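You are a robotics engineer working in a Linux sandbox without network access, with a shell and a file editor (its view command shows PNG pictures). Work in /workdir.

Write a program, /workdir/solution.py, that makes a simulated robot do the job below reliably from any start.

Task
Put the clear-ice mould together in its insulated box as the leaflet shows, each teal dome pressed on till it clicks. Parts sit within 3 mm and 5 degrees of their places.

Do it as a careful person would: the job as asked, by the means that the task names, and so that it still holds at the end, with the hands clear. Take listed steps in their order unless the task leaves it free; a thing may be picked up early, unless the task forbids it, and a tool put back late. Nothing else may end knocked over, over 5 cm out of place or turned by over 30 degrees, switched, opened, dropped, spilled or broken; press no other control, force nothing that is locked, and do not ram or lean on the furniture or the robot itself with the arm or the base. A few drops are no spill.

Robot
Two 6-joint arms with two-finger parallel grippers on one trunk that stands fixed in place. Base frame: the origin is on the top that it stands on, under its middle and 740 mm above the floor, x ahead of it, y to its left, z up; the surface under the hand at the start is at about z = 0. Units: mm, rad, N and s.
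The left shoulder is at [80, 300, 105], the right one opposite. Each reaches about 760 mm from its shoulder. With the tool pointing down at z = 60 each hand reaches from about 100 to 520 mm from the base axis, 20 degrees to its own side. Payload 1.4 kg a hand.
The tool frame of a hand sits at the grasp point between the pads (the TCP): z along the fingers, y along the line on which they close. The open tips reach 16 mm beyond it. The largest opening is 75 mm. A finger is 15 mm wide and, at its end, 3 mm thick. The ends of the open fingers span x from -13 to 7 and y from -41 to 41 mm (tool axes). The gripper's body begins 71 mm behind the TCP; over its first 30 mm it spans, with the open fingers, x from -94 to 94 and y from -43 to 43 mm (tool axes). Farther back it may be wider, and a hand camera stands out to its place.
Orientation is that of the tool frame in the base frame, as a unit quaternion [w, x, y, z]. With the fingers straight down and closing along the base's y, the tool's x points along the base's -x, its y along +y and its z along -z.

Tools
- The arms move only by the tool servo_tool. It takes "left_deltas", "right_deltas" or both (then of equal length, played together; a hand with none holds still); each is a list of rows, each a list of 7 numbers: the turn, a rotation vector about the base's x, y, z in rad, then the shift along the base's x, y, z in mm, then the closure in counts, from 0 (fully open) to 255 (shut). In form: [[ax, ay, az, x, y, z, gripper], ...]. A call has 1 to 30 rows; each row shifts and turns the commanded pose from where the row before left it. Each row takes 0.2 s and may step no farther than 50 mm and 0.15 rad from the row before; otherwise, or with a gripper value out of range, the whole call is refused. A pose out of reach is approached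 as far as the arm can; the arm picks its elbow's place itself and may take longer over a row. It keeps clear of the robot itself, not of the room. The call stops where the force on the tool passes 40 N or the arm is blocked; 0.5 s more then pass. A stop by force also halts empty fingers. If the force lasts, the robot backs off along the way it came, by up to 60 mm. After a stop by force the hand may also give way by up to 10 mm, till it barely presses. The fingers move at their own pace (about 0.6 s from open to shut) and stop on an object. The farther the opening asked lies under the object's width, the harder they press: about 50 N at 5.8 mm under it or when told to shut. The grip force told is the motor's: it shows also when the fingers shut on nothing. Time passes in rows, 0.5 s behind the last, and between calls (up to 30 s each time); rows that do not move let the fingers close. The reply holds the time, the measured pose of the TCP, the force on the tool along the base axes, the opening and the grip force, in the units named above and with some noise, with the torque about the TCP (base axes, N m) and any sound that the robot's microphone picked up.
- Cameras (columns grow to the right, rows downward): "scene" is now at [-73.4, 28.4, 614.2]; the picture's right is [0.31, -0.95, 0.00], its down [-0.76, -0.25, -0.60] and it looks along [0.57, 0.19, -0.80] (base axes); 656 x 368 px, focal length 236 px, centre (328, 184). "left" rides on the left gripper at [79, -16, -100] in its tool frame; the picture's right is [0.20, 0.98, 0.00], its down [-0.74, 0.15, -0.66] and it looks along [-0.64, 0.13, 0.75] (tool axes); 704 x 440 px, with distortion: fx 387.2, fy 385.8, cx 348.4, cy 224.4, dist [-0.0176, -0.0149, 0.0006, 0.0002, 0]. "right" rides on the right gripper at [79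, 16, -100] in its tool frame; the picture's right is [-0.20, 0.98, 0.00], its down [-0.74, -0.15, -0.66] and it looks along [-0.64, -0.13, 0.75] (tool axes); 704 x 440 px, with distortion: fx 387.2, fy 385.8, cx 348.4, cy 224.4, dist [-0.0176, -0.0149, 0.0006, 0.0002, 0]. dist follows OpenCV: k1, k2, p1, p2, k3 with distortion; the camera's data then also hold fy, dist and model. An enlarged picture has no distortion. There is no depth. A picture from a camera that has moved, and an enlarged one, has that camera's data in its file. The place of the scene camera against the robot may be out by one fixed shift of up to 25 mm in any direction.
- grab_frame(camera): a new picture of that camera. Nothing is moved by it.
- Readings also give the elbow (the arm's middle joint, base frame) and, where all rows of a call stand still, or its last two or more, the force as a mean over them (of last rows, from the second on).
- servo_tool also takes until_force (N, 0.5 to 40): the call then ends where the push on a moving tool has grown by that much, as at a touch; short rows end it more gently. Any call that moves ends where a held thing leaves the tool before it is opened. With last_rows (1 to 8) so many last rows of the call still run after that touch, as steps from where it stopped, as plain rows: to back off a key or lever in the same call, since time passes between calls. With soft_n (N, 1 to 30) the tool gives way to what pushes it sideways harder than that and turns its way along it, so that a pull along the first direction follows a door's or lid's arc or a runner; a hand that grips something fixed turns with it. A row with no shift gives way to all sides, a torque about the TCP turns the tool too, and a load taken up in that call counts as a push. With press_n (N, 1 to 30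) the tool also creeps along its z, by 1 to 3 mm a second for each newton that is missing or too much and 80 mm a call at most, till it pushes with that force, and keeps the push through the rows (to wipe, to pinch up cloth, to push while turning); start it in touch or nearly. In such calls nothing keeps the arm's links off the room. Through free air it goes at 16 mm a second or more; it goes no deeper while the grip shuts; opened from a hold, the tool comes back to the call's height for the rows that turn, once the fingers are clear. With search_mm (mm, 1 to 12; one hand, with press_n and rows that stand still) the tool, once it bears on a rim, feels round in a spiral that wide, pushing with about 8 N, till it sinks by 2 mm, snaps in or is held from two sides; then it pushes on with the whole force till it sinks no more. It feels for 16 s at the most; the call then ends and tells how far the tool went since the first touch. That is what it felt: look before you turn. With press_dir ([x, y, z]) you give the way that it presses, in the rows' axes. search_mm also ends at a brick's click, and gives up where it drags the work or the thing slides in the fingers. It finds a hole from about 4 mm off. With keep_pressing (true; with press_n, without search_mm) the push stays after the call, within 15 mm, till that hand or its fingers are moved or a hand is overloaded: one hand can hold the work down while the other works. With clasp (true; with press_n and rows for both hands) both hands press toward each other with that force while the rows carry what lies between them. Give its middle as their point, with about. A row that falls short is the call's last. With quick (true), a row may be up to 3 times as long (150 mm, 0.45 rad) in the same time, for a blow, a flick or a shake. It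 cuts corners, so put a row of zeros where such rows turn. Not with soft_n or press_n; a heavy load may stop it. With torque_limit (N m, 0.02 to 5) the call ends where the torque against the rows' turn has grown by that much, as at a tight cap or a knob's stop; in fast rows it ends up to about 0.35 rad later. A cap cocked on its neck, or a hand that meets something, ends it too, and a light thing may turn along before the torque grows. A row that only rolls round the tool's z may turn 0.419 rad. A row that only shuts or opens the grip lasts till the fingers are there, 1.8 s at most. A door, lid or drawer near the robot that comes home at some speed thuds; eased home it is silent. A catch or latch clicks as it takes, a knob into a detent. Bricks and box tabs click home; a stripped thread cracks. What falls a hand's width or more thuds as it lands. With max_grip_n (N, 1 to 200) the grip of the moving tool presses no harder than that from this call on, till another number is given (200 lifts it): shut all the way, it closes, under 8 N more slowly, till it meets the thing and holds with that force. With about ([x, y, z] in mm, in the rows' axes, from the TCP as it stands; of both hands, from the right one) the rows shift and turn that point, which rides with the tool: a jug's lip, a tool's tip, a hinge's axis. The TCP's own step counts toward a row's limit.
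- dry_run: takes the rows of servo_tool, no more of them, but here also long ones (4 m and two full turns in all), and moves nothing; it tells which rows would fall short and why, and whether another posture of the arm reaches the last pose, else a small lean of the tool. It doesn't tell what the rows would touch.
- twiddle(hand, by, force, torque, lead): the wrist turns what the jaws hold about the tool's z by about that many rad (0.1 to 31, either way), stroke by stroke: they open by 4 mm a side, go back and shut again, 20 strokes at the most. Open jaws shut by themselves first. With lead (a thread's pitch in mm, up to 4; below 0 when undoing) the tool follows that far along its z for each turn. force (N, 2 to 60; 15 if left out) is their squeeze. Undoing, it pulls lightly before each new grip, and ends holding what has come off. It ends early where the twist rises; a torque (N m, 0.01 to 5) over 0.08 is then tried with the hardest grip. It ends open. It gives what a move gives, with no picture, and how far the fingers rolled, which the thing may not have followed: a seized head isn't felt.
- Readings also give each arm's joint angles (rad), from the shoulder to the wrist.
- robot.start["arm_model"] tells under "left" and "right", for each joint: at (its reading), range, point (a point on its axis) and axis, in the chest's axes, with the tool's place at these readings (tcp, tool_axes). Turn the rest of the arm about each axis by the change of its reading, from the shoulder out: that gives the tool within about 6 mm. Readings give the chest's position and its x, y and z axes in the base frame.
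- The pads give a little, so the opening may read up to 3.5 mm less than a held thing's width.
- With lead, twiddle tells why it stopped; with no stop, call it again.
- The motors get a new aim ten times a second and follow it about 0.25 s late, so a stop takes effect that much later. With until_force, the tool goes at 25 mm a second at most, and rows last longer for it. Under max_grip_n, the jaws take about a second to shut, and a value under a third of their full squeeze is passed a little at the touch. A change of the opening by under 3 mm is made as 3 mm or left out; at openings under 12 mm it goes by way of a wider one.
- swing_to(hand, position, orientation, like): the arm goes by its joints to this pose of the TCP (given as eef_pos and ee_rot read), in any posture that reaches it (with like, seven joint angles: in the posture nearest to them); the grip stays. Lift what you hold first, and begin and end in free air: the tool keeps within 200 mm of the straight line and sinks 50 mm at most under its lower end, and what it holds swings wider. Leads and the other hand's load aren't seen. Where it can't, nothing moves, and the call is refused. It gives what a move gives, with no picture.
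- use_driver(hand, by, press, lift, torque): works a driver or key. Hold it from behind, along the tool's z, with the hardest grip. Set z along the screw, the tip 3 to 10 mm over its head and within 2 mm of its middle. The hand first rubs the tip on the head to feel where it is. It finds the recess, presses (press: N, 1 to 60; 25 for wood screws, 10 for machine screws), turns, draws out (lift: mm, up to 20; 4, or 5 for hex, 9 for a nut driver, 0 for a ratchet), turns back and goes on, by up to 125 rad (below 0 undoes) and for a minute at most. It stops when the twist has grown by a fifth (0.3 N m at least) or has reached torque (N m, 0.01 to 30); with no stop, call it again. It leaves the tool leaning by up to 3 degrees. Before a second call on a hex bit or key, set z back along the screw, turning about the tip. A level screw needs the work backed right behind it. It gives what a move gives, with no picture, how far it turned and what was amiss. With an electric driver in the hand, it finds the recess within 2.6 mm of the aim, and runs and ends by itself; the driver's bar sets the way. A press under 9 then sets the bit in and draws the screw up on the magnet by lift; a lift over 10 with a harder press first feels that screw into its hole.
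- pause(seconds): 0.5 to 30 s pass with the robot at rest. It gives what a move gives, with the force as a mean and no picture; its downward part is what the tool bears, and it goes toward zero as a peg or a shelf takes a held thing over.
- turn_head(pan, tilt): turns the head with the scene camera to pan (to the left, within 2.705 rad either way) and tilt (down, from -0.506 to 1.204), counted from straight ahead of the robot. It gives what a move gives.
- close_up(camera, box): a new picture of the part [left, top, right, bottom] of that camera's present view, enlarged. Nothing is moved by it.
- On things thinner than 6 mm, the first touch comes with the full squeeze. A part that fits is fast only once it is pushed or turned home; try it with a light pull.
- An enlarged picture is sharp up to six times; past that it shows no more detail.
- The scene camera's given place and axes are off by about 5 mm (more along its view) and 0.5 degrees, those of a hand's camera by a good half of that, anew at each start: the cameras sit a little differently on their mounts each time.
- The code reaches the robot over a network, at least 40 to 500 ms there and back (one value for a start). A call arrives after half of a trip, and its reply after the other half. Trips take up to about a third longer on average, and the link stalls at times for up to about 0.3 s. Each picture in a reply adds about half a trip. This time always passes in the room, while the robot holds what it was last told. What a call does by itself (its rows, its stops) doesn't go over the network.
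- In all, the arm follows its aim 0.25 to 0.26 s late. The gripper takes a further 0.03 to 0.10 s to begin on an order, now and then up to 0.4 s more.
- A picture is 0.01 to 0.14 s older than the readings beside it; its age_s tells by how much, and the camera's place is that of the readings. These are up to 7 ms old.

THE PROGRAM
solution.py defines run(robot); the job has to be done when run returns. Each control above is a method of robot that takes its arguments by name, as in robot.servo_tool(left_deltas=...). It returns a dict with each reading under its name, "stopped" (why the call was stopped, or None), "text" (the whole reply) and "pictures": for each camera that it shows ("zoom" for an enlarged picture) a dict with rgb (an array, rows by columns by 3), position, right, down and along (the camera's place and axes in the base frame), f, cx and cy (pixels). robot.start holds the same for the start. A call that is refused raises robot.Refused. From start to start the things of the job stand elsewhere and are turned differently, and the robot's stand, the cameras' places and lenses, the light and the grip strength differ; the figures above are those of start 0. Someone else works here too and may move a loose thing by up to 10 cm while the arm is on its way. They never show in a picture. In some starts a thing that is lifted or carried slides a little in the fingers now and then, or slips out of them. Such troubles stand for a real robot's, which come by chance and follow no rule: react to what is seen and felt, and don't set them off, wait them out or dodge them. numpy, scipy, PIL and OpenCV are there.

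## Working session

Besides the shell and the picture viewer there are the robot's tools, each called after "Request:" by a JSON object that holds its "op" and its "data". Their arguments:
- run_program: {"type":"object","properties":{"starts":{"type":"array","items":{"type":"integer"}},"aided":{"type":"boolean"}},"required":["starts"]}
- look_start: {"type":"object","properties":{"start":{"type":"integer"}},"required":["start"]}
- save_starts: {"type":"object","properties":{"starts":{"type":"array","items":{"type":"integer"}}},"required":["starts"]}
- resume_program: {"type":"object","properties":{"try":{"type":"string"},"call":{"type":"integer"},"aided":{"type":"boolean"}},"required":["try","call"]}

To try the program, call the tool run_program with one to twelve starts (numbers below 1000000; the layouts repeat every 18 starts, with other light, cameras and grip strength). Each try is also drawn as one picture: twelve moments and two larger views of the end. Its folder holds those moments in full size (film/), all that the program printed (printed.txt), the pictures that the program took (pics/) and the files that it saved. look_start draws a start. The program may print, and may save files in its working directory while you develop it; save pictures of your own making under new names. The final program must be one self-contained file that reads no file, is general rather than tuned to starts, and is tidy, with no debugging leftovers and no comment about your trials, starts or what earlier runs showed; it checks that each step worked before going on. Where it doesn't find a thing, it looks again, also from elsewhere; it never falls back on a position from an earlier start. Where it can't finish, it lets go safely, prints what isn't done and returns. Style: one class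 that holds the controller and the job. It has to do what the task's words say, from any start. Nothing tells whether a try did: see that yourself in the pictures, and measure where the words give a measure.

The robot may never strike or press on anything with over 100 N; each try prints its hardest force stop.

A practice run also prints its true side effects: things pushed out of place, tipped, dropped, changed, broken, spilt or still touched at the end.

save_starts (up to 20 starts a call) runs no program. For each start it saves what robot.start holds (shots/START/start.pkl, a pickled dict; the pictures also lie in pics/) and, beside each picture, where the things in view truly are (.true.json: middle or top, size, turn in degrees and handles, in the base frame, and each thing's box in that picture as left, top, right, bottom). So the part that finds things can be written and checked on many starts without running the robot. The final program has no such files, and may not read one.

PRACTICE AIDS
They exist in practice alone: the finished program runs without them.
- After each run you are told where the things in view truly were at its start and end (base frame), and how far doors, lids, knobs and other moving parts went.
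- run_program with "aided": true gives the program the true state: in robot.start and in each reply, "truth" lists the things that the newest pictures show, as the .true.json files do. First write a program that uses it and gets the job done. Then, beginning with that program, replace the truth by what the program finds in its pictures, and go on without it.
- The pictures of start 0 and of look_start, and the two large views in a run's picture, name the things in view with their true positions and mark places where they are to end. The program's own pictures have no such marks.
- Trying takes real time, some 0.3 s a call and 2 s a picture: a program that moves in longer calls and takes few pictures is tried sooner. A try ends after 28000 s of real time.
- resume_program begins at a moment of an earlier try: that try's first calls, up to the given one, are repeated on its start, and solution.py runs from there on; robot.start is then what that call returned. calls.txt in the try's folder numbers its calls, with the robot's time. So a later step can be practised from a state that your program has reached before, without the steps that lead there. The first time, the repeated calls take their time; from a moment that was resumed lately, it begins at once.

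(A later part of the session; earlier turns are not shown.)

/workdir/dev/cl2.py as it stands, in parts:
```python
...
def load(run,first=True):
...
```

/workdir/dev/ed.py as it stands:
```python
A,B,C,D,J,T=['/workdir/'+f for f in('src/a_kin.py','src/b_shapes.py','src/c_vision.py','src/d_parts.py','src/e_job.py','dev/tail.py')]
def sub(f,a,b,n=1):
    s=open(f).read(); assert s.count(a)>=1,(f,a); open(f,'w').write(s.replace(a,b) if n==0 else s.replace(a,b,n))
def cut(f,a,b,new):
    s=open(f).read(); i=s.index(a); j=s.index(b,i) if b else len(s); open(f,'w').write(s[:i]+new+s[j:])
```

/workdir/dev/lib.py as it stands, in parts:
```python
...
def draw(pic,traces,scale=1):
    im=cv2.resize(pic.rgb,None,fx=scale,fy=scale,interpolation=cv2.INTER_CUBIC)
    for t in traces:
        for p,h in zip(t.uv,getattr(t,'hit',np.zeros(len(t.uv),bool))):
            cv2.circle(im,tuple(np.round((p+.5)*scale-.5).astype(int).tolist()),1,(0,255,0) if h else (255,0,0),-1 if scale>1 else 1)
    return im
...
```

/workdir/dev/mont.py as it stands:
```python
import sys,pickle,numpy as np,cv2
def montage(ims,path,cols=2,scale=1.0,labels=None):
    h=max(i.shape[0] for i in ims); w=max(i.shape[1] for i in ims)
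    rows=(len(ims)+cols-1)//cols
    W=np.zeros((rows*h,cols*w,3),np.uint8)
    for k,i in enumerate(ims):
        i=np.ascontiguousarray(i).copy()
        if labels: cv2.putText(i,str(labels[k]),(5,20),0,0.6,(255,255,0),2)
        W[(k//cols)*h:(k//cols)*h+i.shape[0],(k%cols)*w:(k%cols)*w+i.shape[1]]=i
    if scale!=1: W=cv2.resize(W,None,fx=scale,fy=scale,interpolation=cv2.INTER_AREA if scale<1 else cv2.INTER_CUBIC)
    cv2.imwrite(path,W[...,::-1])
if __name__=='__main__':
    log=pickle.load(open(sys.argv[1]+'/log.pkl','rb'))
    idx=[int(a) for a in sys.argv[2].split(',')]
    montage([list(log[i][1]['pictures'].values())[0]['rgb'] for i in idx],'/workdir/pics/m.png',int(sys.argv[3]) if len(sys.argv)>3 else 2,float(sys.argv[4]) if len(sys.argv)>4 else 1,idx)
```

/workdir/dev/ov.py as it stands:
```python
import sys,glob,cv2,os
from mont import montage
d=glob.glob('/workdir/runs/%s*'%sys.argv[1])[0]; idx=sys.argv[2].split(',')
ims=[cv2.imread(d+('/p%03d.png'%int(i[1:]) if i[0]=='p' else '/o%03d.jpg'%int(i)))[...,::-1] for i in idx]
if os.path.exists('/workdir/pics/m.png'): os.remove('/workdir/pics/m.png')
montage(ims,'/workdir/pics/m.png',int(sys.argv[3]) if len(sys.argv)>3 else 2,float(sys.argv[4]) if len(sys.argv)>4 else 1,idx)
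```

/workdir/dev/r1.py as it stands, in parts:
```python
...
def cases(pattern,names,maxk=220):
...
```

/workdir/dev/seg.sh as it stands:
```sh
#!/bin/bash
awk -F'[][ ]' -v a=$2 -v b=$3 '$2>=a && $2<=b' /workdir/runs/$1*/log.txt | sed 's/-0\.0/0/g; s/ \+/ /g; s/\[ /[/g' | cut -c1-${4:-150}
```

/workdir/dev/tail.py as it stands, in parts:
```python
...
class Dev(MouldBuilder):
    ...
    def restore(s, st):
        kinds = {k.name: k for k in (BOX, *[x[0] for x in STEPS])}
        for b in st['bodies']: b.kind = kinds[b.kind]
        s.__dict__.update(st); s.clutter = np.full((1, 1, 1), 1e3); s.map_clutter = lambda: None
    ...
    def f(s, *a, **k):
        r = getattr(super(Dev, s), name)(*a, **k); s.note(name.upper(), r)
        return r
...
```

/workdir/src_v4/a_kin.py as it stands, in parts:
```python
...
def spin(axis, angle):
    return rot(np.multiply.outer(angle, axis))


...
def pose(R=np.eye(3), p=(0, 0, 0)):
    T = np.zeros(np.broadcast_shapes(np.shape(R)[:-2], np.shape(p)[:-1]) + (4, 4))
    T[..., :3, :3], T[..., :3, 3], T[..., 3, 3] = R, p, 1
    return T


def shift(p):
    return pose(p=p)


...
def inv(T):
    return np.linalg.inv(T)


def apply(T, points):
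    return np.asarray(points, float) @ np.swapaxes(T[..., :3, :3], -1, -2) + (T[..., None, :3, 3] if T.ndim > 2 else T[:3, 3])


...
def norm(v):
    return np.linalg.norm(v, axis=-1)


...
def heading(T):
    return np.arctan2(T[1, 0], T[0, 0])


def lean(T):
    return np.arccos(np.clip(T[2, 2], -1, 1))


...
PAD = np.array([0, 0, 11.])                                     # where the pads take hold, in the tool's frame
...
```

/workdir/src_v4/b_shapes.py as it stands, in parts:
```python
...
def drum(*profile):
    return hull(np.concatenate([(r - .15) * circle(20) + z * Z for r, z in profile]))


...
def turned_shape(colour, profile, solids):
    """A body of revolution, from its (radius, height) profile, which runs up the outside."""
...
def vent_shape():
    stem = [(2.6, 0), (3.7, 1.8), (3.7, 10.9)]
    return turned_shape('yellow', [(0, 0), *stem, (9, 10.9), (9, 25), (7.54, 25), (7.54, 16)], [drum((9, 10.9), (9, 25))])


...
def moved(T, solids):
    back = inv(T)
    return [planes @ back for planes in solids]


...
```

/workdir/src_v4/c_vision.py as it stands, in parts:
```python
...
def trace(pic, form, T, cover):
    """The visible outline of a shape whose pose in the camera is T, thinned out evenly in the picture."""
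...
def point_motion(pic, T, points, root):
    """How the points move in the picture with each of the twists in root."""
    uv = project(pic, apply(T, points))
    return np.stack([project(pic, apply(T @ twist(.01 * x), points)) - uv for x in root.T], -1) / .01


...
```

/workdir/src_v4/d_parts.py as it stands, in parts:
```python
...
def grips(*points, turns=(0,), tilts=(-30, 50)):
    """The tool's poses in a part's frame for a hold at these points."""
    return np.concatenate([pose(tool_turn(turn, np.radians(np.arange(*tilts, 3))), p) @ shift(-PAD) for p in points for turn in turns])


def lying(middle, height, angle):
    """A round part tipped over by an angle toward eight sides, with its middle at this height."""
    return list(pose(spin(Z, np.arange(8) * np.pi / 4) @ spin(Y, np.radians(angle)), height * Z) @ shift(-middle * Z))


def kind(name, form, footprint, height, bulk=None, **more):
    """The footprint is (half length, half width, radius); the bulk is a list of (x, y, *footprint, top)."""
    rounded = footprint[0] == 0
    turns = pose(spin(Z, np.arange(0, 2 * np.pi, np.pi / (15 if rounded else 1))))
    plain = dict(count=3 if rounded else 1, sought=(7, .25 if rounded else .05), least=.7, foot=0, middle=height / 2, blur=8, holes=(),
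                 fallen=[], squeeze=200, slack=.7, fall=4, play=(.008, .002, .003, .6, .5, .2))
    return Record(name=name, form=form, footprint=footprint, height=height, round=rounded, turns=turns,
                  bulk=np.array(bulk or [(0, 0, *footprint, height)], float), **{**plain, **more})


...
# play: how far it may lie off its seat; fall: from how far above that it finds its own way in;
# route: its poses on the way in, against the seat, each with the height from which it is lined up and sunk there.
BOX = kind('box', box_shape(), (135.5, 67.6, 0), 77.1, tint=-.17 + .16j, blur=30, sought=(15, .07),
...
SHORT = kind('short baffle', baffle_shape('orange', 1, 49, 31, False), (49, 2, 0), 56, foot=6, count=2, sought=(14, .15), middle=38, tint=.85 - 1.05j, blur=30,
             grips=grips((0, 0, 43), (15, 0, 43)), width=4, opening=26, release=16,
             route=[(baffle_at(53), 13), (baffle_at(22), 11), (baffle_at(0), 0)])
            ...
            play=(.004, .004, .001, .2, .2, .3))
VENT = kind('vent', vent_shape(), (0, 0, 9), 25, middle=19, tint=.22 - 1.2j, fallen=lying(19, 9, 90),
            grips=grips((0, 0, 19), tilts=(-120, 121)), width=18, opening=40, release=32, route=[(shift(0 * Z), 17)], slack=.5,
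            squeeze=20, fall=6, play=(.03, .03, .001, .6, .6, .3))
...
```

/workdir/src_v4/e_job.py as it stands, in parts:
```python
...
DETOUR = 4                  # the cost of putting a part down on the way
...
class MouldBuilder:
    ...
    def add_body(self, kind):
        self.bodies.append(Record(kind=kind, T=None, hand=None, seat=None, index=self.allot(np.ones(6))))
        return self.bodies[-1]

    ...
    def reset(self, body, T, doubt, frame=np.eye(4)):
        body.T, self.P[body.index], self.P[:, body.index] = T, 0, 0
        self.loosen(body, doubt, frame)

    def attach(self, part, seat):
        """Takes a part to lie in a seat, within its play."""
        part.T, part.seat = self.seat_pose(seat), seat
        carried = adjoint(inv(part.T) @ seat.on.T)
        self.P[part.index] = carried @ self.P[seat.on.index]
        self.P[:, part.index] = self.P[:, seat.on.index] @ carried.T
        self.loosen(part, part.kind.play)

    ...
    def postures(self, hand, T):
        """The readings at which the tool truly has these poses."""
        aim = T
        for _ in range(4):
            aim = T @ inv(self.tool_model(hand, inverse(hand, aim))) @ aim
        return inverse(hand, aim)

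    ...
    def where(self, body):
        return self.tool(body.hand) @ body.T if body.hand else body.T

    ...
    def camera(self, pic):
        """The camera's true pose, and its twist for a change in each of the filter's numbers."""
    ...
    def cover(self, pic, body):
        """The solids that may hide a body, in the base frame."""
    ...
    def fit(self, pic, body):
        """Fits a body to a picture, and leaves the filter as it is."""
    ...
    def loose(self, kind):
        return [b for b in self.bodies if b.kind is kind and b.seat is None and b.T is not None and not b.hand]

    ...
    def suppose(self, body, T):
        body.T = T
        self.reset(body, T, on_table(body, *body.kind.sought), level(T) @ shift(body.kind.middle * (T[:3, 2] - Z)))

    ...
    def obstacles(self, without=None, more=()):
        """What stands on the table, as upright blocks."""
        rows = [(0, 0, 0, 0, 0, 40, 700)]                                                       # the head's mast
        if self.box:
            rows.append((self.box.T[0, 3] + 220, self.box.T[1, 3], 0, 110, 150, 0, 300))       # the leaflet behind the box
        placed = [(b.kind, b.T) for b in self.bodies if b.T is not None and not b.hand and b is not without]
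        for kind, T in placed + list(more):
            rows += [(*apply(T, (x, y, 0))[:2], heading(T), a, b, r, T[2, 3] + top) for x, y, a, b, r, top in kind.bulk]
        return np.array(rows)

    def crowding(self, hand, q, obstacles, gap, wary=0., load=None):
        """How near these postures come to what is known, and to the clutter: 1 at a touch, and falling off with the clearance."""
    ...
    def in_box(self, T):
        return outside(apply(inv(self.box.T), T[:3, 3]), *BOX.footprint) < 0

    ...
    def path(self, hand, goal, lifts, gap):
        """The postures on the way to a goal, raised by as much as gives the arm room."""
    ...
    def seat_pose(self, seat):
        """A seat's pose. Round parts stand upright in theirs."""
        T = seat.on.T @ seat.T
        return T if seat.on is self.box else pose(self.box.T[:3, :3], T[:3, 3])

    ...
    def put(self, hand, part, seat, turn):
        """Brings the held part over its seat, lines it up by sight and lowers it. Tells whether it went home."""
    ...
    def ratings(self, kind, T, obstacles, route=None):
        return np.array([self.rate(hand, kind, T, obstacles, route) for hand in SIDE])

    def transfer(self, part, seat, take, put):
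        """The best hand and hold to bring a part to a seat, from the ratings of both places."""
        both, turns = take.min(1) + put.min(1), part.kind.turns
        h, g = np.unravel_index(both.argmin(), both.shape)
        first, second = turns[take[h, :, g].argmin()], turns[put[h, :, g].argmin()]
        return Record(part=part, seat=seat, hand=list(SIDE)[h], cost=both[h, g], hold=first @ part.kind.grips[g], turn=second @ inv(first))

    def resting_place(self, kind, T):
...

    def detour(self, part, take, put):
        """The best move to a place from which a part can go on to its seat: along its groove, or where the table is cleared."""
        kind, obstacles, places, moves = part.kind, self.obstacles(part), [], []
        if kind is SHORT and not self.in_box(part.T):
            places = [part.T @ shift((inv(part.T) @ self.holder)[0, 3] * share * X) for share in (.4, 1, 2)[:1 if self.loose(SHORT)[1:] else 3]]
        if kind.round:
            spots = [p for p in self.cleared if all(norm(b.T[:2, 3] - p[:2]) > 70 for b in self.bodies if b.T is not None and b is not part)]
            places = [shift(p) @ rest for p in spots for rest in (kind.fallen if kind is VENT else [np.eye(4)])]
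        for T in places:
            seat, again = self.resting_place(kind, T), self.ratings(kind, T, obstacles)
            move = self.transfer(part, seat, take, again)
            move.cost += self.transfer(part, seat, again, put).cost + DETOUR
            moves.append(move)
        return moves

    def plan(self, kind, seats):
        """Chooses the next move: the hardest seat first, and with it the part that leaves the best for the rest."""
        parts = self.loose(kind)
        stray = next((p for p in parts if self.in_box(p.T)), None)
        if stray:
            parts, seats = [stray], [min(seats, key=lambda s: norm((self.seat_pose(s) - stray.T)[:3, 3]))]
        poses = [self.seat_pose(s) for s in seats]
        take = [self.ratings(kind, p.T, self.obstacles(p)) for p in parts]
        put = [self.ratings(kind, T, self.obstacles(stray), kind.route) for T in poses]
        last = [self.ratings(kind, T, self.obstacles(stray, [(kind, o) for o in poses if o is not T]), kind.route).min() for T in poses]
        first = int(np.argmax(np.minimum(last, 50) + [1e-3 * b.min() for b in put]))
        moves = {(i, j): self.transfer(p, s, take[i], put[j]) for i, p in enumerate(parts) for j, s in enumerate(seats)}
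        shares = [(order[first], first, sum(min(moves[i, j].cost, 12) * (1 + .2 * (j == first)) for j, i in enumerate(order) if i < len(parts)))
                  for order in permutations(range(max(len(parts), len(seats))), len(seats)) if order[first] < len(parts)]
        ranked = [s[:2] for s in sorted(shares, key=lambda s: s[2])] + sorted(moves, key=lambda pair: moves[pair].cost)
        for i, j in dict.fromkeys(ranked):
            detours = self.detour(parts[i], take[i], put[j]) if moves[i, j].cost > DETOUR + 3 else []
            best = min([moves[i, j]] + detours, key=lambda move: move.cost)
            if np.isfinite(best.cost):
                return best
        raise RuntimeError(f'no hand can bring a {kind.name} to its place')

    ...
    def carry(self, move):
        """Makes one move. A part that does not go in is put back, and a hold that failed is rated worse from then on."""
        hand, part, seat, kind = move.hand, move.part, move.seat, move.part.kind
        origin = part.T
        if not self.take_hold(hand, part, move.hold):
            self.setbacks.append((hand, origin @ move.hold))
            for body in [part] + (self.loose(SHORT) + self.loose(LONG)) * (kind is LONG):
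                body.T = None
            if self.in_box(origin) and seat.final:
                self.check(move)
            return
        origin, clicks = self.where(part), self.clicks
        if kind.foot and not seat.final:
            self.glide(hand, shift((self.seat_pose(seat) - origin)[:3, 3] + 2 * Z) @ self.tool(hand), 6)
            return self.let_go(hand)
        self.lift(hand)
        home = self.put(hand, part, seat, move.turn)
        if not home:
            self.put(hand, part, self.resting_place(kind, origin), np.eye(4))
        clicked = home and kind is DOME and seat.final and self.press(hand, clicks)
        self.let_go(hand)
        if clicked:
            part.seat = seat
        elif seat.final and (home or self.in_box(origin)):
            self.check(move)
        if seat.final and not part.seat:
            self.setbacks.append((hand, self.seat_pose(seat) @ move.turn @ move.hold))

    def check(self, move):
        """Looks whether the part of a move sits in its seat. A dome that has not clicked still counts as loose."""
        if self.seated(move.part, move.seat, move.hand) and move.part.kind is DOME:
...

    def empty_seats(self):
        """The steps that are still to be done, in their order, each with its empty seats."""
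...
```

```bash
cd /workdir/dev
python3 - <<'E'
from ed import *
sub(B,"[drum((9, 10.9), (9, 25))])","[drum((9, 10.9), (9, 25)), drum(*stem)])")
sub(D,"fallen=lying(19, 9, 90),","fallen=lying(19, 6, 180)[:1] + lying(19, 9, 90) + lying(19, 11.8, 60),")
E
cat > u1.py <<'E'
from r1 import *
import multiprocessing as mp
def one(a):
    run,k,j,pic,b=a
    T0=b.T.copy(); eye=j.camera(pic)[0][:3,3]; kind=VENT; fits=[]
    if lean(T0)>.1: return None
    t0=time.time()
    for rest in [np.eye(4)]+kind.fallen:
        lower=kind.middle-apply(rest,kind.middle*Z)[2]
        j.suppose(b,shift((T0[:3,3]-eye)*(1,1,0)*lower/eye[2])@T0@rest); fits.append(j.fit(pic,b))
    sc=np.array([f.hits*f.share**2 for f in fits]); g=[0,1,2+sc[2:10].argmax(),10+sc[10:].argmax()]
    return '%s %3d %-5s (%4.0f %4.0f) '%(run,k,pic.camera,*T0[:2,3])+' | '.join('%.2f %3d %3.0f'%(fits[i].share,fits[i].hits,sc[i]) for i in g)+'  best %d  %.1fs'%(np.argmax(sc[g]),time.time()-t0)
def job(d):
    out=[]
    for a in cases(d,('vent',),260):
        run,k,j,pic,b=a
        if b.hand or b.seat is not None or pic.camera!='scene': continue
        r=one(a)
        if r: out.append(r)
        if len(out)>=5: break
    return out
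if __name__=='__main__':
    with mp.Pool(4) as p:
        for o in p.map(job,[os.path.basename(d) for d in sorted(glob.glob('/workdir/runs/018*'))]): print('\n'.join(o))
E
nproc; time OMP_NUM_THREADS=1 python3 u1.py
```

```text
2
018_start0  19 scene ( 186 -235) 0.94  69  61 | 0.86  51  38 | 0.53  37  10 | 0.68  30  14  best 0  6.9s
018_start0  20 scene ( 474 -286) 0.98  81  77 | 0.73  45  24 | 0.88  51  40 | 0.57  36  12  best 0  6.2s
018_start0  21 scene ( 144 -163) 0.96  66  61 | 0.82  46  31 | 0.43  28   5 | 0.80  37  24  best 0  7.6s
018_start10  19 scene ( 546 -220) 0.98  85  82 | 0.79  52  33 | 0.73  42  22 | 0.59  35  12  best 0  6.6s
018_start10  20 scene ( 180 -160) 0.90  69  56 | 0.81  45  29 | 0.51  34   9 | 0.77  38  23  best 0  8.5s
018_start10  21 scene ( 198  -94) 0.93  60  52 | 0.78  43  26 | 0.40  25   4 | 0.62  32  12  best 0  6.3s
018_start13  19 scene ( 219  221) 0.97  72  68 | 0.87  51  39 | 0.71  45  23 | 0.81  34  22  best 0  4.2s
018_start13  20 scene ( 378  -79) 0.98  78  75 | 0.80  50  32 | 0.66  40  17 | 0.47  30   7  best 0  6.6s
018_start13  21 scene ( 585 -166) 0.98  87  84 | 0.78  49  30 | 0.78  41  25 | 0.62  37  14  best 0  4.6s
018_start14  19 scene ( 474 -256) 0.99  81  80 | 0.78  47  28 | 0.91  51  42 | 0.63  36  14  best 0  6.2s
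018_start14  20 scene ( 228  -40) 0.98  66  63 | 0.78  41  25 | 0.53  34  10 | 0.79  37  23  best 0  7.9s
018_start14  21 scene ( 171  -52) 0.90  58  47 | 0.86  43  32 | 0.45  32   6 | 0.54  29   9  best 0  6.5s
018_start16  19 scene ( 309 -292) 0.99  80  79 | 0.77  46  27 | 0.69  46  22 | 0.66  29  13  best 0  6.0s
018_start16  20 scene ( 165   44) 0.95  64  58 | 0.83  43  30 | 0.37  24   3 | 0.53  29   8  best 0  6.0s
018_start16  21 scene (  99 -103) 0.96  67  61 | 0.85  43  31 | 0.33  27   3 | 0.47  27   6  best 0  8.6s
018_start17  17 scene ( 333  236) 0.98  77  73 | 0.76  48  28 | 0.72  43  22 | 0.59  26   9  best 0  6.3s
018_start17  18 scene ( 117  -82) 0.95  66  60 | 0.78  42  26 | 0.33  26   3 | 0.39  30   5  best 0  4.5s
018_start17  19 scene ( 321   77) 0.98  75  71 | 0.85  49  35 | 0.71  46  23 | 0.73  34  18  best 0  6.4s
018_start2  19 scene ( 198 -298) 0.92  75  64 | 0.79  48  30 | 0.68  43  20 | 0.73  36  19  best 0  6.8s
018_start2  20 scene ( 402 -190) 0.96  77  72 | 0.73  46  24 | 0.79  47  30 | 0.64  25  10  best 0  7.5s
018_start2  21 scene ( 213  188) 0.91  63  52 | 0.86  51  38 | 0.61  39  15 | 0.85  37  27  best 0  4.8s
018_start4  17 scene ( 153 -160) 0.89  56  45 | 0.76  39  23 | 0.53  34   9 | 0.77  37  22  best 0  7.3s
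018_start4  18 scene ( 216  296) 0.92  67  57 | 0.82  45  30 | 0.64  37  15 | 0.76  33  19  best 0  3.3s
018_start4  19 scene ( 117  -55) 0.91  55  45 | 0.88  43  34 | 0.41  29   5 | 0.50  29   7  best 0  2.8s
018_start6  19 scene ( 330 -391) 0.97  81  77 | 0.77  48  28 | 0.83  45  31 | 0.65  26  11  best 0  4.9s
018_start6  20 scene ( 321 -121) 0.90  68  55 | 0.78  44  27 | 0.71  42  21 | 0.71  31  16  best 0  7.4s
018_start6  21 scene ( 111  -73) 0.92  59  50 | 0.85  44  32 | 0.34  23   3 | 0.49  28   7  best 0  2.8s
018_start6 120 scene ( 297  -85) 0.37  22   3 | 0.56  31  10 | 0.73  52  28 | 0.50  27   7  best 2  6.8s
018_start7  21 scene ( 243 -229) 0.95  71  63 | 0.83  51  35 | 0.65  42  18 | 0.72  30  15  best 0  4.7s
018_start7  22 scene ( 129 -178) 0.58  39  13 | 0.81  46  30 | 0.35  26   3 | 0.54  29   9  best 1  2.9s
018_start7  23 scene (  99  -43) 0.94  59  52 | 0.85  42  30 | 0.35  27   3 | 0.50  29   7  best 0  5.7s
018_start7  24 scene ( 426  692) 0.23  19   1 | 0.33  22   2 | 0.36  21   3 | 0.45  24   5  best 3  3.1s
018_start7  28 scene ( 129 -178) 0.73  46  24 | 0.83  46  32 | 0.40  29   5 | 0.55  29   9  best 1  5.5s
018_start8  19 scene (  96 -142) 0.88  52  40 | 0.84  40  28 | 0.44  31   6 | 0.48  27   6  best 0  7.6s
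018_start8  20 scene ( 300 -274) 0.94  70  62 | 0.78  44  27 | 0.62  40  15 | 0.70  30  15  best 0  7.5s
018_start8  21 scene ( 321  176) 0.91  62  52 | 0.84  46  32 | 0.76  39  22 | 0.78  32  20  best 0  3.0s
018_start9  19 scene ( 228 -148) 0.97  73  69 | 0.81  44  29 | 0.59  39  14 | 0.88  42  32  best 0  5.5s
018_start9  20 scene ( 132 -223) 0.91  68  56 | 0.76  45  26 | 0.43  32   6 | 0.79  39  25  best 0  6.2s
018_start9  21 scene (  30  -82) 0.65  36  15 | 0.92  51  43 | 0.31  25   2 | 0.37  22   3  best 1  5.8s
018_start9  22 scene ( 414  692) 0.00   0   0 | 0.35  22   3 | 0.33  23   3 | 0.42  21   4  best 3  2.3s
018_start9  23 scene ( 624 -367) 0.29  22   2 | 0.32  21   2 | 0.44  30   6 | 0.44  26   5  best 2  2.3s
real	1m5.219s
user	1m55.465s
sys	0m7.087s
```

```bash
cd /workdir/dev; cat > u2.py <<'E'
from r1 import *
ims=[]
for run,k in (('018_start7',22),('018_start7',28),('018_start9',21),('018_start7',23),('018_start8',19),('018_start4',19),('018_start6',120),('018_start14',19)):
    j,pic,b=restore(run,k); T0=b.T.copy(); eye=j.camera(pic)[0][:3,3]; kind=VENT; fits=[]
    for rest in [np.eye(4)]+kind.fallen:
        lower=kind.middle-apply(rest,kind.middle*Z)[2]
        j.suppose(b,shift((T0[:3,3]-eye)*(1,1,0)*lower/eye[2])@T0@rest); fits.append(j.fit(pic,b))
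    g=[0,1] if k!=120 else [2+np.argmax([f.hits*f.share**2 for f in fits[2:]]),1]
    c=fits[g[1]].trace.uv.mean(0).astype(int)
    for tr in ([],[fits[g[0]].trace],[fits[g[1]].trace]):
        im=draw(pic,tr,2); ims.append(im[2*c[1]-100:2*c[1]+100,2*c[0]-100:2*c[0]+100])
montage(ims,'/workdir/pics/m.png',6,1)
E
python3 u2.py
```

```text
(no output)
```

View /workdir/pics/m.png

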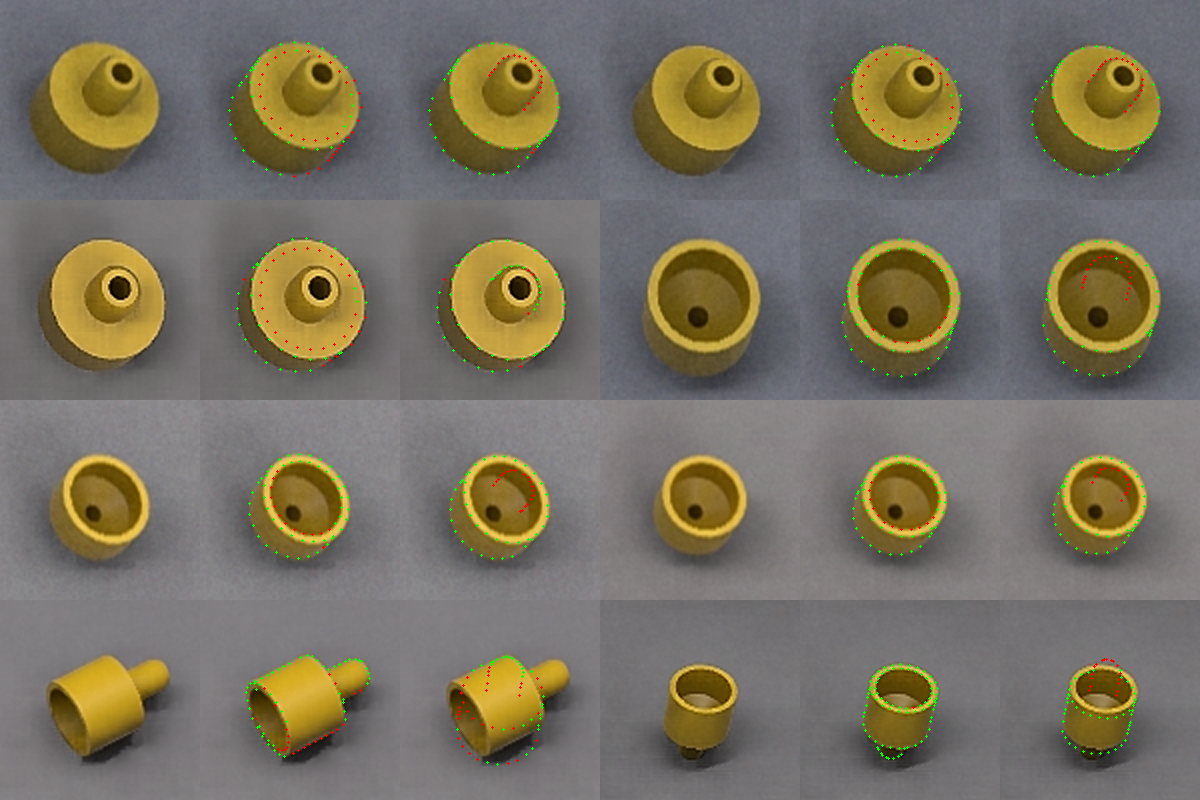

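```bash
cd /workdir/dev; python3 - <<'E'
from ed import *
sub(B,"turned_shape('yellow', [(0, 0), *stem,","turned_shape('yellow', [(1.65, 3), (1.65, 0), *stem,")
E
cat > u1.py <<'E'
from r1 import *
import multiprocessing as mp
def one(a):
    run,k,j,pic,b=a
    T0=b.T.copy(); eye=j.camera(pic)[0][:3,3]; kind=VENT; fits=[]
    if lean(T0)>.1: return None
    for rest in [np.eye(4)]+kind.fallen[:1]:
        lower=kind.middle-apply(rest,kind.middle*Z)[2]
        j.suppose(b,shift((T0[:3,3]-eye)*(1,1,0)*lower/eye[2])@T0@rest); fits.append(j.fit(pic,b))
    return '%s %3d %-5s (%4.0f %4.0f) '%(run[4:],k,pic.camera,*T0[:2,3])+' | '.join('%.2f %3d/%3d %3.0f %3.0f'%(f.share,f.hits,f.points,f.hits*f.share**2,f.hits**3/f.points**2) for f in fits)
def job(d):
    out=[]
    for a in cases(d,('vent',),260):
        run,k,j,pic,b=a
        if b.hand or b.seat is not None: continue
        if pic.camera=='scene' and b.T[0,3]>200: continue
        if pic.camera!='scene' and 'start9' not in d and 'start2' not in d: continue
        r=one(a)
        if r: out.append(r)
    return out
if __name__=='__main__':
    with mp.Pool(2) as p:
        for o in p.map(job,[os.path.basename(d) for d in sorted(glob.glob('/workdir/runs/018*'))]): print('\n'.join(o))
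E
time OMP_NUM_THREADS=1 python3 u1.py
```

```text
start0  19 scene ( 186 -235) 0.94  69/ 74  61  60 | 0.81  55/ 81  36  25
start0  21 scene ( 144 -163) 0.96  66/ 69  61  60 | 0.76  49/ 79  28  19
start10  20 scene ( 180 -160) 0.90  69/ 74  56  60 | 0.73  50/ 84  27  18
start10  21 scene ( 198  -94) 0.93  60/ 67  52  48 | 0.75  45/ 76  25  16

start14  21 scene ( 171  -52) 0.90  58/ 67  47  43 | 0.73  42/ 77  23  12
start16  20 scene ( 165   44) 0.95  64/ 69  58  55 | 0.78  44/ 74  27  16
start16  21 scene (  99 -103) 0.96  67/ 69  61  63 | 0.76  45/ 80  26  14
start17  18 scene ( 117  -82) 0.95  66/ 69  60  60 | 0.77  45/ 79  26  15
start2  19 scene ( 198 -298) 0.92  75/ 83  64  61 | 0.72  48/ 80  25  17
start2 123 right ( 200 -297) 0.99  83/ 84  82  81 | 0.43  30/ 78   5   4
start2 124 right ( 198 -297) 0.94  88/ 93  77  79 | 0.30  23/ 84   2   2
start2 131 left  ( 403 -190) 0.92  77/ 87  64  60 | 0.49  33/ 79   8   6
start2 132 left  ( 402 -191) 0.89  77/ 91  61  55 | 0.41  31/ 85   5   4
start2 141 left  ( 214  187) 0.83  64/ 81  44  40 | 0.49  34/ 76   8   7
start2 142 left  ( 214  187) 0.92  78/ 87  66  63 | 0.41  30/ 82   5   4
start4  17 scene ( 153 -160) 0.89  56/ 66  45  40 | 0.71  43/ 75  21  14
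start4  19 scene ( 117  -55) 0.91  55/ 67  45  37 | 0.79  43/ 71  27  16
start6  21 scene ( 111  -73) 0.92  59/ 68  50  44 | 0.77  45/ 77  27  15
start7  22 scene ( 129 -178) 0.58  39/ 73  13  11 | 0.84  62/ 85  44  33
start7  23 scene (  99  -43) 0.94  59/ 67  52  46 | 0.76  43/ 77  25  13
start7  28 scene ( 129 -178) 0.73  46/ 73  24  18 | 0.88  63/ 81  49  38
start7 140 scene ( 129 -178) 0.60  40/ 71  14  13 | 0.89  64/ 80  51  41
start7 146 scene ( 129 -178) 0.57  39/ 72  12  11 | 0.88  63/ 81  48  38
start7 151 scene ( 129 -178) 0.64  43/ 72  18  15 | 0.86  65/ 85  48  38
start7 158 scene ( 129 -178) 0.59  40/ 72  14  12 | 0.88  63/ 81  49  38
start8  19 scene (  96 -142) 0.88  52/ 65  40  33 | 0.75  41/ 74  23  13
start9  20 scene ( 132 -223) 0.91  68/ 74  56  57 | 0.73  49/ 81  26  18
start9  21 scene (  30  -82) 0.65  36/ 66  15  11 | 0.93  68/ 74  58  57
start9  26 scene ( 198 -583) 0.87  17/ 24  13   9 | 0.76  17/ 22  10  10
start9  27 scene (  30  -82) 0.71  38/ 66  19  13 | 0.96  67/ 72  62  58
start9 128 left  ( 230 -147) 0.96  77/ 80  71  71 | 0.34  26/ 78   3   3
start9 129 left  ( 230 -147) 0.92  78/ 87  66  63 | 0.39  27/ 80   4   3
start9 138 right (  30  -83) 0.70  61/ 89  30  29 | 0.97  80/ 85  76  71
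start9 139 right (  28  -82) 0.66  61/ 94  27  26 | 0.30  19/ 78   2   1
start9 146 left  ( 135 -223) 1.00  90/ 90  90  90 | 0.37  29/ 84   4   3
start9 147 left  ( 135 -224) 0.88  83/ 93  64  66 | 0.22  22/ 84   1   2
start9 148 scene ( 135 -223) 0.92  70/ 74  60  63 | 0.74  51/ 84  28  19
start9 150 left  ( 135 -223) 0.84  47/ 60  33  29 | 0.53  22/ 64   6   3
start9 151 left  ( 136 -224) 0.74  43/ 61  23  21 | 0.50  23/ 67   6   3
real	0m7.357s
user	0m10.754s
sys	0m0.754s
```

```bash
cd /workdir/dev; cat p2.py; python3 - <<'E'
from ed import *
sub(D,"grips=grips((0, 0, 19), tilts=(-120, 121)), width=18,","grips=np.r_[grips((0, 0, 19), tilts=(-120, 121)), grips((0, 0, 15), tilts=(123, 240))], width=18,")
sub(D,"fallen=lying(19, 6, 180)[:1] + lying(19, 9, 90) + lying(19, 11.8, 60),","\n            fallen=lying(19, 6, 180)[:1] + lying(19, 9, 90) + lying(19, 11.8, 60),\n            rests=list(zip(lying(19, 10.6, 112) + lying(19, 11.6, 64), lying(19, 9, 90) * 2)),")
sub(D,"tint=.22 - 1.2j, \n","tint=.22 - 1.2j,\n")
sub(D,"fallen=[], squeeze","fallen=[], rests=[], squeeze")
sub(D,"# route: its poses","# fallen: how it may lie on the table; rests: how it may be let go there, each with the pose into which it then sinks;\n# route: its poses")
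cut(J,"    def detour(","    def plan(",'''    def detour(self, part, take, put):
        """The moves to places from which a part can go on to its seat: along its groove, or where the table is cleared."""
        kind, obstacles, places, moves = part.kind, self.obstacles(part), [], []
        if kind is SHORT and not self.in_box(part.T):
            shares = (.4, 1, 2)[:1 if self.loose(SHORT)[1:] else 3]
            places = [[part.T @ shift((inv(part.T) @ self.holder)[0, 3] * share * X)] for share in shares]
        if kind.round:
            spots = [p for p in self.cleared if all(norm(b.T[:2, 3] - p[:2]) > 70 for b in self.bodies if b.T is not None)]
            same = np.eye(4) if self.in_box(part.T) else shift(part.T[:3, 3] * (-1, -1, 0)) @ part.T
            places = [shift(p) @ np.array(rest) for p in spots for rest in kind.rests + [[same]]]
        for poses in places:
            seat, again = self.resting_place(kind, poses[0]), [self.ratings(kind, T, obstacles) for T in poses]
            move = self.transfer(part, seat, take, again[0])
            move.cost += min(self.transfer(part, seat, again[-1], put).cost, put.min() + 5 * DETOUR) + DETOUR
            moves.append(move)
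        return moves

''')
sub(J,'''        elif seat.final and (home or self.in_box(origin)):
            self.check(move)
''','''        elif seat.final and (home or self.in_box(origin)):
            self.check(move)
        elif kind.fallen:
            part.T = None
''')
sub(J,'''            rows += [(*apply(T, (x, y, 0))[:2], heading(T), a, b, r, T[2, 3] + top) for x, y, a, b, r, top in kind.bulk]
''','''            if kind.round and lean(T) > .3:
                T = shift(apply(T, kind.middle * Z) - kind.height / 2 * Z)
            rows += [(*apply(T, (x, y, 0))[:2], heading(T), a, b, r, T[2, 3] + top) for x, y, a, b, r, top in kind.bulk]
''')
E
```

```text
from cl2 import *
def simulate(j):
    out=[]
    for _ in range(22):
        if not j.empty_seats(): break
        kind,seats=j.empty_seats()[0]
        if not j.loose(kind): out.append('MISSING'); break
        try: m=j.plan(kind,seats)
        except RuntimeError as e: out.append('NOHAND '+kind.name); break
        tool=m.part.T@m.hold; q=j.postures(m.hand,tool[None]); c=j.crowding(m.hand,q,j.obstacles(m.part),kind.opening)[:,0]
        out.append('%s%s%.0f:%.1f%s%s'%(kind.name[0]+kind.name[1],m.hand[0],np.degrees(np.arccos(-tool[2,2])),m.cost,'[%.1f]'%c[1] if c[1]>.35 else '','' if m.seat.final else 'D'))
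        if kind.holes or kind.round and not j.in_box(m.part.T): j.cleared+=[apply(m.part.T,(x,0,0))*(1,1,0) for x in kind.holes or [0]]
        m.part.T=j.seat_pose(m.seat)@m.turn
        if m.seat.final: j.attach(m.part,m.seat)
    return ' '.join(out)
if __name__=='__main__':
  for run in sys.argv[1:]:
    j=load(run); t=time.time(); print(run[4:],simulate(j),'%.0fs'%(time.time()-t),flush=True)
```

```bash
cd /workdir/dev; cat cl2.py | head -40; cat > p5.py <<'E'
from cl2 import *
def simulate(j):
    out=[]
    for _ in range(26):
        if not j.empty_seats(): break
        kind,seats=j.empty_seats()[0]
        if not j.loose(kind): out.append('MISSING'); break
        t=time.time()
        try: m=j.plan(kind,seats)
        except RuntimeError as e: out.append('NOHAND '+kind.name); break
        tool=m.part.T@m.hold; q=j.postures(m.hand,tool[None]); c=j.crowding(m.hand,q,j.obstacles(m.part),kind.opening)[:,0]
        end=j.seat_pose(m.seat)@m.turn@m.hold
        if kind is VENT: out.append('%s%s lean%.0f t%.0f>%.0f g%.0f (%.0f %.0f)>(%.0f %.0f):%.1f%s%s %.0fs|'%(kind.name[0]+kind.name[1],m.hand[0],np.degrees(lean(m.part.T)),np.degrees(np.arccos(-tool[2,2])),np.degrees(np.arccos(-end[2,2])),apply(m.hold,PAD)[2],*m.part.T[:2,3],*end[:2,3],m.cost,'[%.1f]'%c[1] if c[1]>.35 else '','' if m.seat.final else 'D',time.time()-t))
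        if kind.holes or kind.round and not j.in_box(m.part.T): j.cleared+=[apply(m.part.T,(x,0,0))*(1,1,0) for x in kind.holes or [0]]
        m.part.T=j.seat_pose(m.seat)@m.turn
        if m.seat.final: j.attach(m.part,m.seat)
        elif kind is VENT and 1<lean(m.part.T)<2.2:
            T=j.seat_pose(m.seat); m.part.T=shift(apply(T,19*Z)*(1,1,0))@pose(spin(Z,np.arctan2(T[1,2],T[0,2])))@lying(19,9,90)[0]
    return ' '.join(out)
if __name__=='__main__':
  for run,xy in (('018_start7',(129,-183)),('018_start9',(40,-86))):
    j=load(run); vs=[b for b in j.bodies if b.kind is VENT]
    b=next((b for b in vs if b.T is None or norm(b.T[:2,3]-xy)<30),None) or j.add_body(VENT)
    j.reset(b,shift((*xy,0))@lying(19,6,180)[0],np.ones(6)*.01)
    t=time.time(); print(run[4:],simulate(j),'%.0fs'%(time.time()-t),flush=True)
E
OMP_NUM_THREADS=1 python3 p5.py
```

```text
from r1 import *
def load(run,first=True):
    d='/workdir/runs/'+run; f=sorted(glob.glob(d+'/state_*.pkl'),key=lambda s:int(s.split('_')[-1][:-4]))[0]
    st=pickle.load(open(f,'rb')); n=int(run.split('start')[1]); start=pickle.load(open('/workdir/shots/%d/start.pkl'%n,'rb'))
    j=MouldBuilder(Record(start=start)); j.keep_overview('start',picture('scene',start['pictures']['scene']))
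    for b in st['bodies']: b.kind=KINDS[b.kind]
    st.pop('overviews',None); j.__dict__.update(st)
    f=sorted(glob.glob(d+'/pics/*scene.png'))[1]
    pic=Record(**{**j.overviews['start'].__dict__,'rgb':cv2.imread(f)[...,::-1].copy()})
    for h in SIDE: j.arms[h].q=PARKS[0]*(SIDE[h],1,1,1,1,1)
    j.keep_overview(0,pic)
    j.known=[hull(apply(b.T,extent(b.kind,b.kind.blur+6))) for b in j.bodies if b.T is not None]
    t=time.time(); j.map_clutter(); j.dt=time.time()-t
    return j
if __name__=='__main__':
  ims=[]
  for run in sys.argv[1:]:
    j=load(run); print(j.dt); h=(j.clutter<0).sum(2)*10
    im=cv2.applyColorMap(np.uint8(np.clip(h*3,0,255)),cv2.COLORMAP_TURBO)[::-1,::-1,::-1]
    im=cv2.resize(im,None,fx=4,fy=4,interpolation=cv2.INTER_NEAREST).copy()
    for b in j.bodies:
        if b.T is not None:
            u,v=int((860-b.T[1,3])*.4),int((860-b.T[0,3])*.4); cv2.putText(im,b.kind.name[0],(u-4,v+4),0,.45,(255,255,255),1)
    cv2.putText(im,run,(5,15),0,.5,(255,255,255),1); ims.append(im)
  cv2.imwrite('/workdir/pics/m.png',np.vstack([np.hstack(ims[i:i+2]) for i in range(0,len(ims),2)])[...,::-1])
start7 vel lean0 t27>27 g19 (101 -43)>(411 76):1.4 2s| vel lean0 t33>33 g19 (243 -230)>(410 153):1.6 1s| vel lean180 t42>26 g15 (129 -183)>(200 118):12.3[0.4]D 27s| vel lean90 t33>57 g19 (193 110)>(407 231):3.5 0s| 41s
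start9 vel lean0 t24>24 g19 (230 -147)>(398 76):0.5 3s| vel lean0 t45>45 g19 (134 -223)>(395 154):3.1 1s| ver lean180 t33>35 g15 (40 -86)>(242 220):10.7D 26s| vel lean90 t30>60 g19 (242 211)>(393 231):3.6 0s| 40s
```

```bash
cd /workdir; grep -h "PLAN vent" runs/018_start6/log.txt | cut -c1-150; for d in runs/018*; do echo $(basename $d) $(grep -E "(left|right) box" $d/log.txt | head -4 | awk '{print $3,$6,$7,$8"/"$10}' | tr '\n' '|'); done; dev/seg.sh 018_start8 0 14 170 | grep -v trial | head -30
```

```text
[391 664] PLAN vent left tilt 30 grip [ 0.  0. 19.] cost 0.7 (321.0 -122.5 -0.1|-0.0 -0.0 0.0) -> (461.2 3.6 112.8|0.0 0.2 90.0)
[416 722] PLAN vent left tilt 30 grip [ 0.  0. 19.] cost 0.9 (110.9 -75.1 -0.0|-0.0 -0.0 0.0) -> (461.6 3.7 112.9|0.0 0.2 90.0)
[443 781] PLAN vent right tilt 27 grip [ 0. -0. 19.] cost 1.5 (332.2 -392.6 -0.0|0.0 -0.0 -0.0) -> (461.0 -74.4 113.2|0.0 0.2 90.0)
[487 846] PLAN vent right tilt 30 grip [ 0.  0. 19.] cost 3.6 (312.5 -99.9 9.0|-175.8 90.0 -58.8) -> (461.1 81.6 112.5|0.0 0.2 90.0)
018_start0 o004 OK 0.76 220/289|o005 OK 0.80 197/247|o006 OK 0.95 221/233|o007 OK 0.82 241/294|
018_start10 o004 OK 0.86 198/230|o005 OK 0.93 243/262|o006 OK 0.72/0.72 217/300|o007 OK 0.78 245/315|
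018_start13 o004 OK 0.76 192/254|o005 OK 0.79 202/256|o006 OK 0.83 222/267|o007 OK 0.81 246/305|
018_start14 o004 OK 0.72/0.71 213/297|o005 OK 0.70/0.71 186/266|o006 WIDE 0.67/0.85 207/243|o007 OK 0.77 219/284|
018_start16 o004 OK 0.78 225/287|o005 OK 0.76 199/261|o006 OK 0.82 221/271|o007 OK 0.76 218/287|
018_start17 o004 OK 0.88 231/264|o005 OK 0.80 270/337|o024 OK 0.88 207/236|o026 OK 0.83 219/264|
018_start2 o004 OK 0.78 200/258|o005 OK 0.84 217/257|o006 OK 0.76 190/249|o007 OK 0.74/0.70 223/300|
018_start4 o004 OK 0.78 174/222|o005 OK 0.73/0.73 249/339|o024 OK 0.96 226/235|o026 OK 0.92 256/279|
018_start6 o004 OK 0.81 256/317|o005 OK 0.86 230/267|o006 OK 0.91 203/222|o007 OK 0.79 242/305|
018_start7 o004 OK 0.85 188/222|o005 OK 0.88 235/266|o006 OK 0.85 222/262|o007 OK 0.77 253/330|
018_start8 o004 WIDE 0.50/0.70 119/170|o005 FAIL 0.48/0.56 134/281|o006 OK 0.87 241/276|o007 OK 0.78 234/301|
018_start9 o004 OK 0.86 230/267|o005 OK 0.88 232/264|o006 OK 0.86 193/224|o007 OK 0.80 274/344|
[0 0] o001 left fingers held OK 0.57 66 of 115 u2 3.1 d [-0.2 -0.1 0. ] [2.8 0.3 -3.8] 
[0 0] o002 right fingers held OK 0.93 103 of 111 u2 5.4 d [-0.3 -0.1 0.1] [-2.4 1.1 4.7] 
[2 5] move l 13 z 197.3 e [-0. 0.6 1. ] eq [1 -4 -1 -3 0 -3] F [0 0 0] gap 75.1 
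[4 10] move r 13 z 196.9 e [-0.7 -0.4 0.7] eq [-1 -2 -1 0 2 21] F [0 0 1] gap 75.1 
[6 10] FOUND (460.7 90.6 0|0.0 0.0 90.2)
[7 22] move r 21 z 210.7 e [2.3 -1.2 1.1] eq [-1 3 -9 3 -19 -20] F [-1 -2 -2] gap 75.1 
[8 22] o004 right fingers held OK 0.92 101 of 110 u2 0.3 d [-0. -0.1 0. ] [-0.1 -0. 0. ] 
[8 22] o004 right box WIDE 0.50/0.70 119 of 170 u2 12.3 d [-2.5 -6.7 -2. ] [61.6 -19.7 44.5] (467.2 112.1 0|0.0 0.0 88.5)
[9 27] move r 5 z 214.7 e [8.1 6.8 6.7] eq [-2 -3 -5 -46 -2 4] F [-2 -1 -1] gap 75.1 
[10 27] o005 right fingers held OK 0.91 100 of 110 u2 0.1 d [-0. -0. 0.] [-0. -0. 0.] 
[10 27] o005 right box FAIL 0.48/0.56 134 of 281 u2 6.9 d [-0.7 -0.6 0.1] [5.9 -4. 5.4] 
[11 34] move r 22 z 183.4 e [-0.8 -0.4 2. ] eq [1 -4 -5 2 0 23] F [1 0 1] gap 75.1 
[12 39] move l 21 z 207.9 e [1.4 -0.6 -1.6] eq [1 0 7 -11 -3 -2] F [0 0 0] gap 75.1 
[13 39] o006 left fingers held OK 0.83 95 of 114 u2 1.3 d [0. -0. -0.] [0.2 -0.2 -0.5] 
[13 39] o006 left box OK 0.87 241 of 276 u2 7.7 d [-0.6 2. 4.2] [-16.7 0.6 6.8] (461.7 107.3 0|0.0 0.0 90.2)
[14 44] move l 9 z 209.7 e [0.7 -0.9 0.3] eq [1 1 -1 -4 -5 -3] F [-1 1 0] gap 75.1 
```

```bash
cd /workdir/dev; python3 ov.py 018_start8 4,5,6,7 2 1
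```

```text
(no output)
```

View /workdir/pics/m.png

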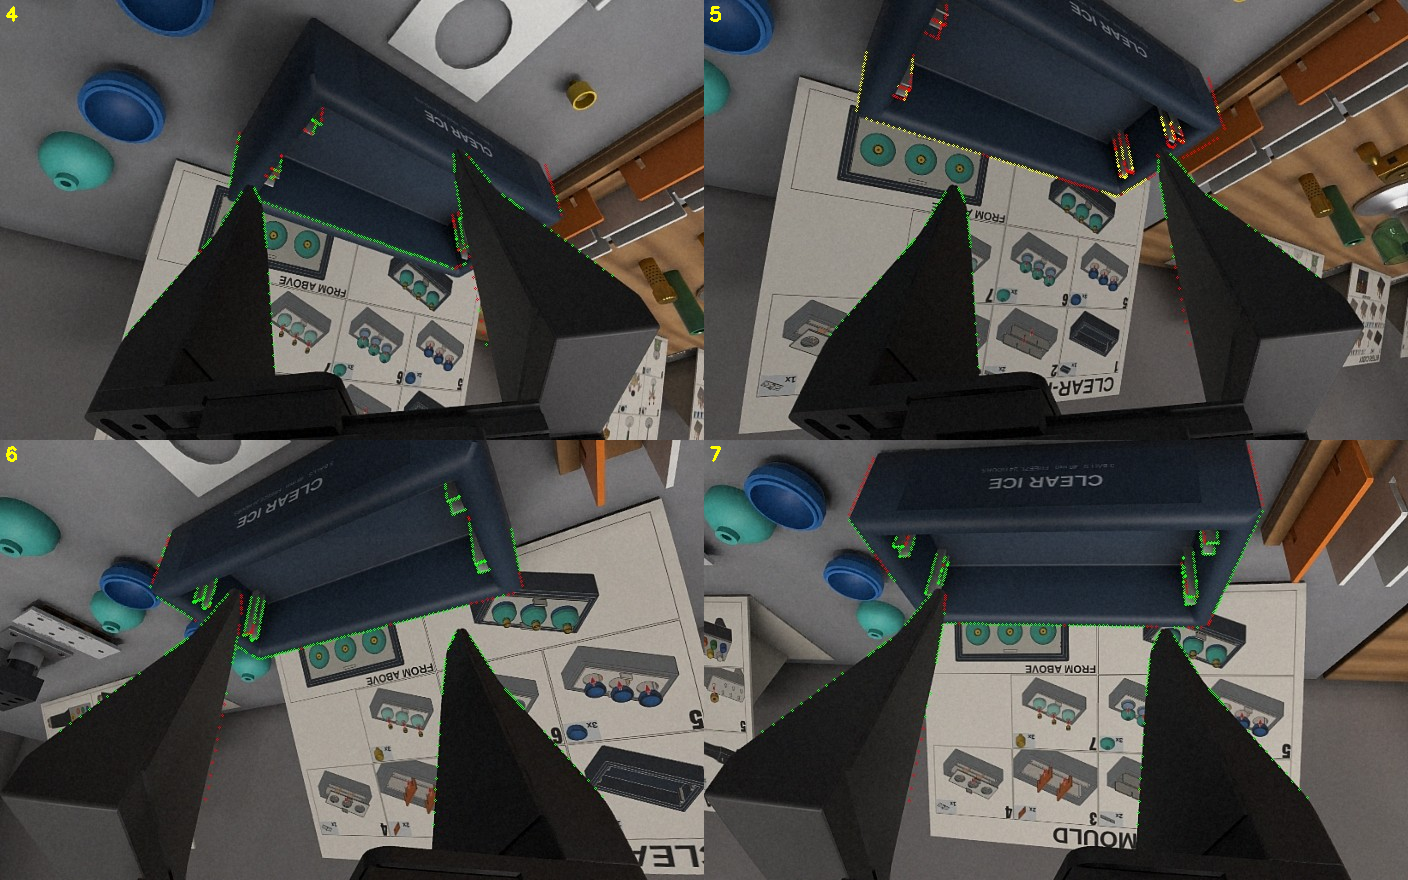

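```bash
cd /workdir/dev; cat > u3.py <<'E'
from r1 import *
import lib
j,pic,b=restore('018_start8',4)
orig=lib.coarse_guesses
for n in (3,6,12,24):
    lib.coarse_guesses=lambda p,t,m,c: orig(p,t,m,n)
    t0=time.time(); f=j.fit(pic,b); print(n,'%.2f %d/%d u2 %.1f'%(f.share,f.hits,f.points,f.u@f.u),f.u,'%.1fs'%(time.time()-t0))
    g,cell=None,None
camera,J=j.camera(pic); T=j.where(b); t=trace(pic,b.kind.form,inv(camera)@T,moved(inv(camera),j.cover(pic,b)))
m=point_motion(pic,inv(camera)@T,t.points,f.root); print(np.linalg.svd(m.reshape(-1,6)/np.sqrt(len(t.uv)))[1], orig(pic,t,m,3)[1])
montage([draw(pic,[t]),draw(pic,[f.trace])],'/workdir/pics/m.png',2,1)
E
python3 u3.py
```

```text
3 0.50 85/170 u2 12.8 [-1.88 -0.79  0.05  2.87 -0.6  -0.13] 0.7s
6 0.50 85/170 u2 12.8 [-1.88 -0.79  0.05  2.87 -0.6  -0.13] 0.7s
12 0.50 85/170 u2 12.8 [-1.88 -0.79  0.05  2.87 -0.6  -0.13] 0.8s
24 0.50 85/170 u2 12.8 [-1.88 -0.79  0.05  2.87 -0.6  -0.13] 1.2s
[34.83 23.42  6.45  4.29  1.12  0.78] 4.975769639863079
```

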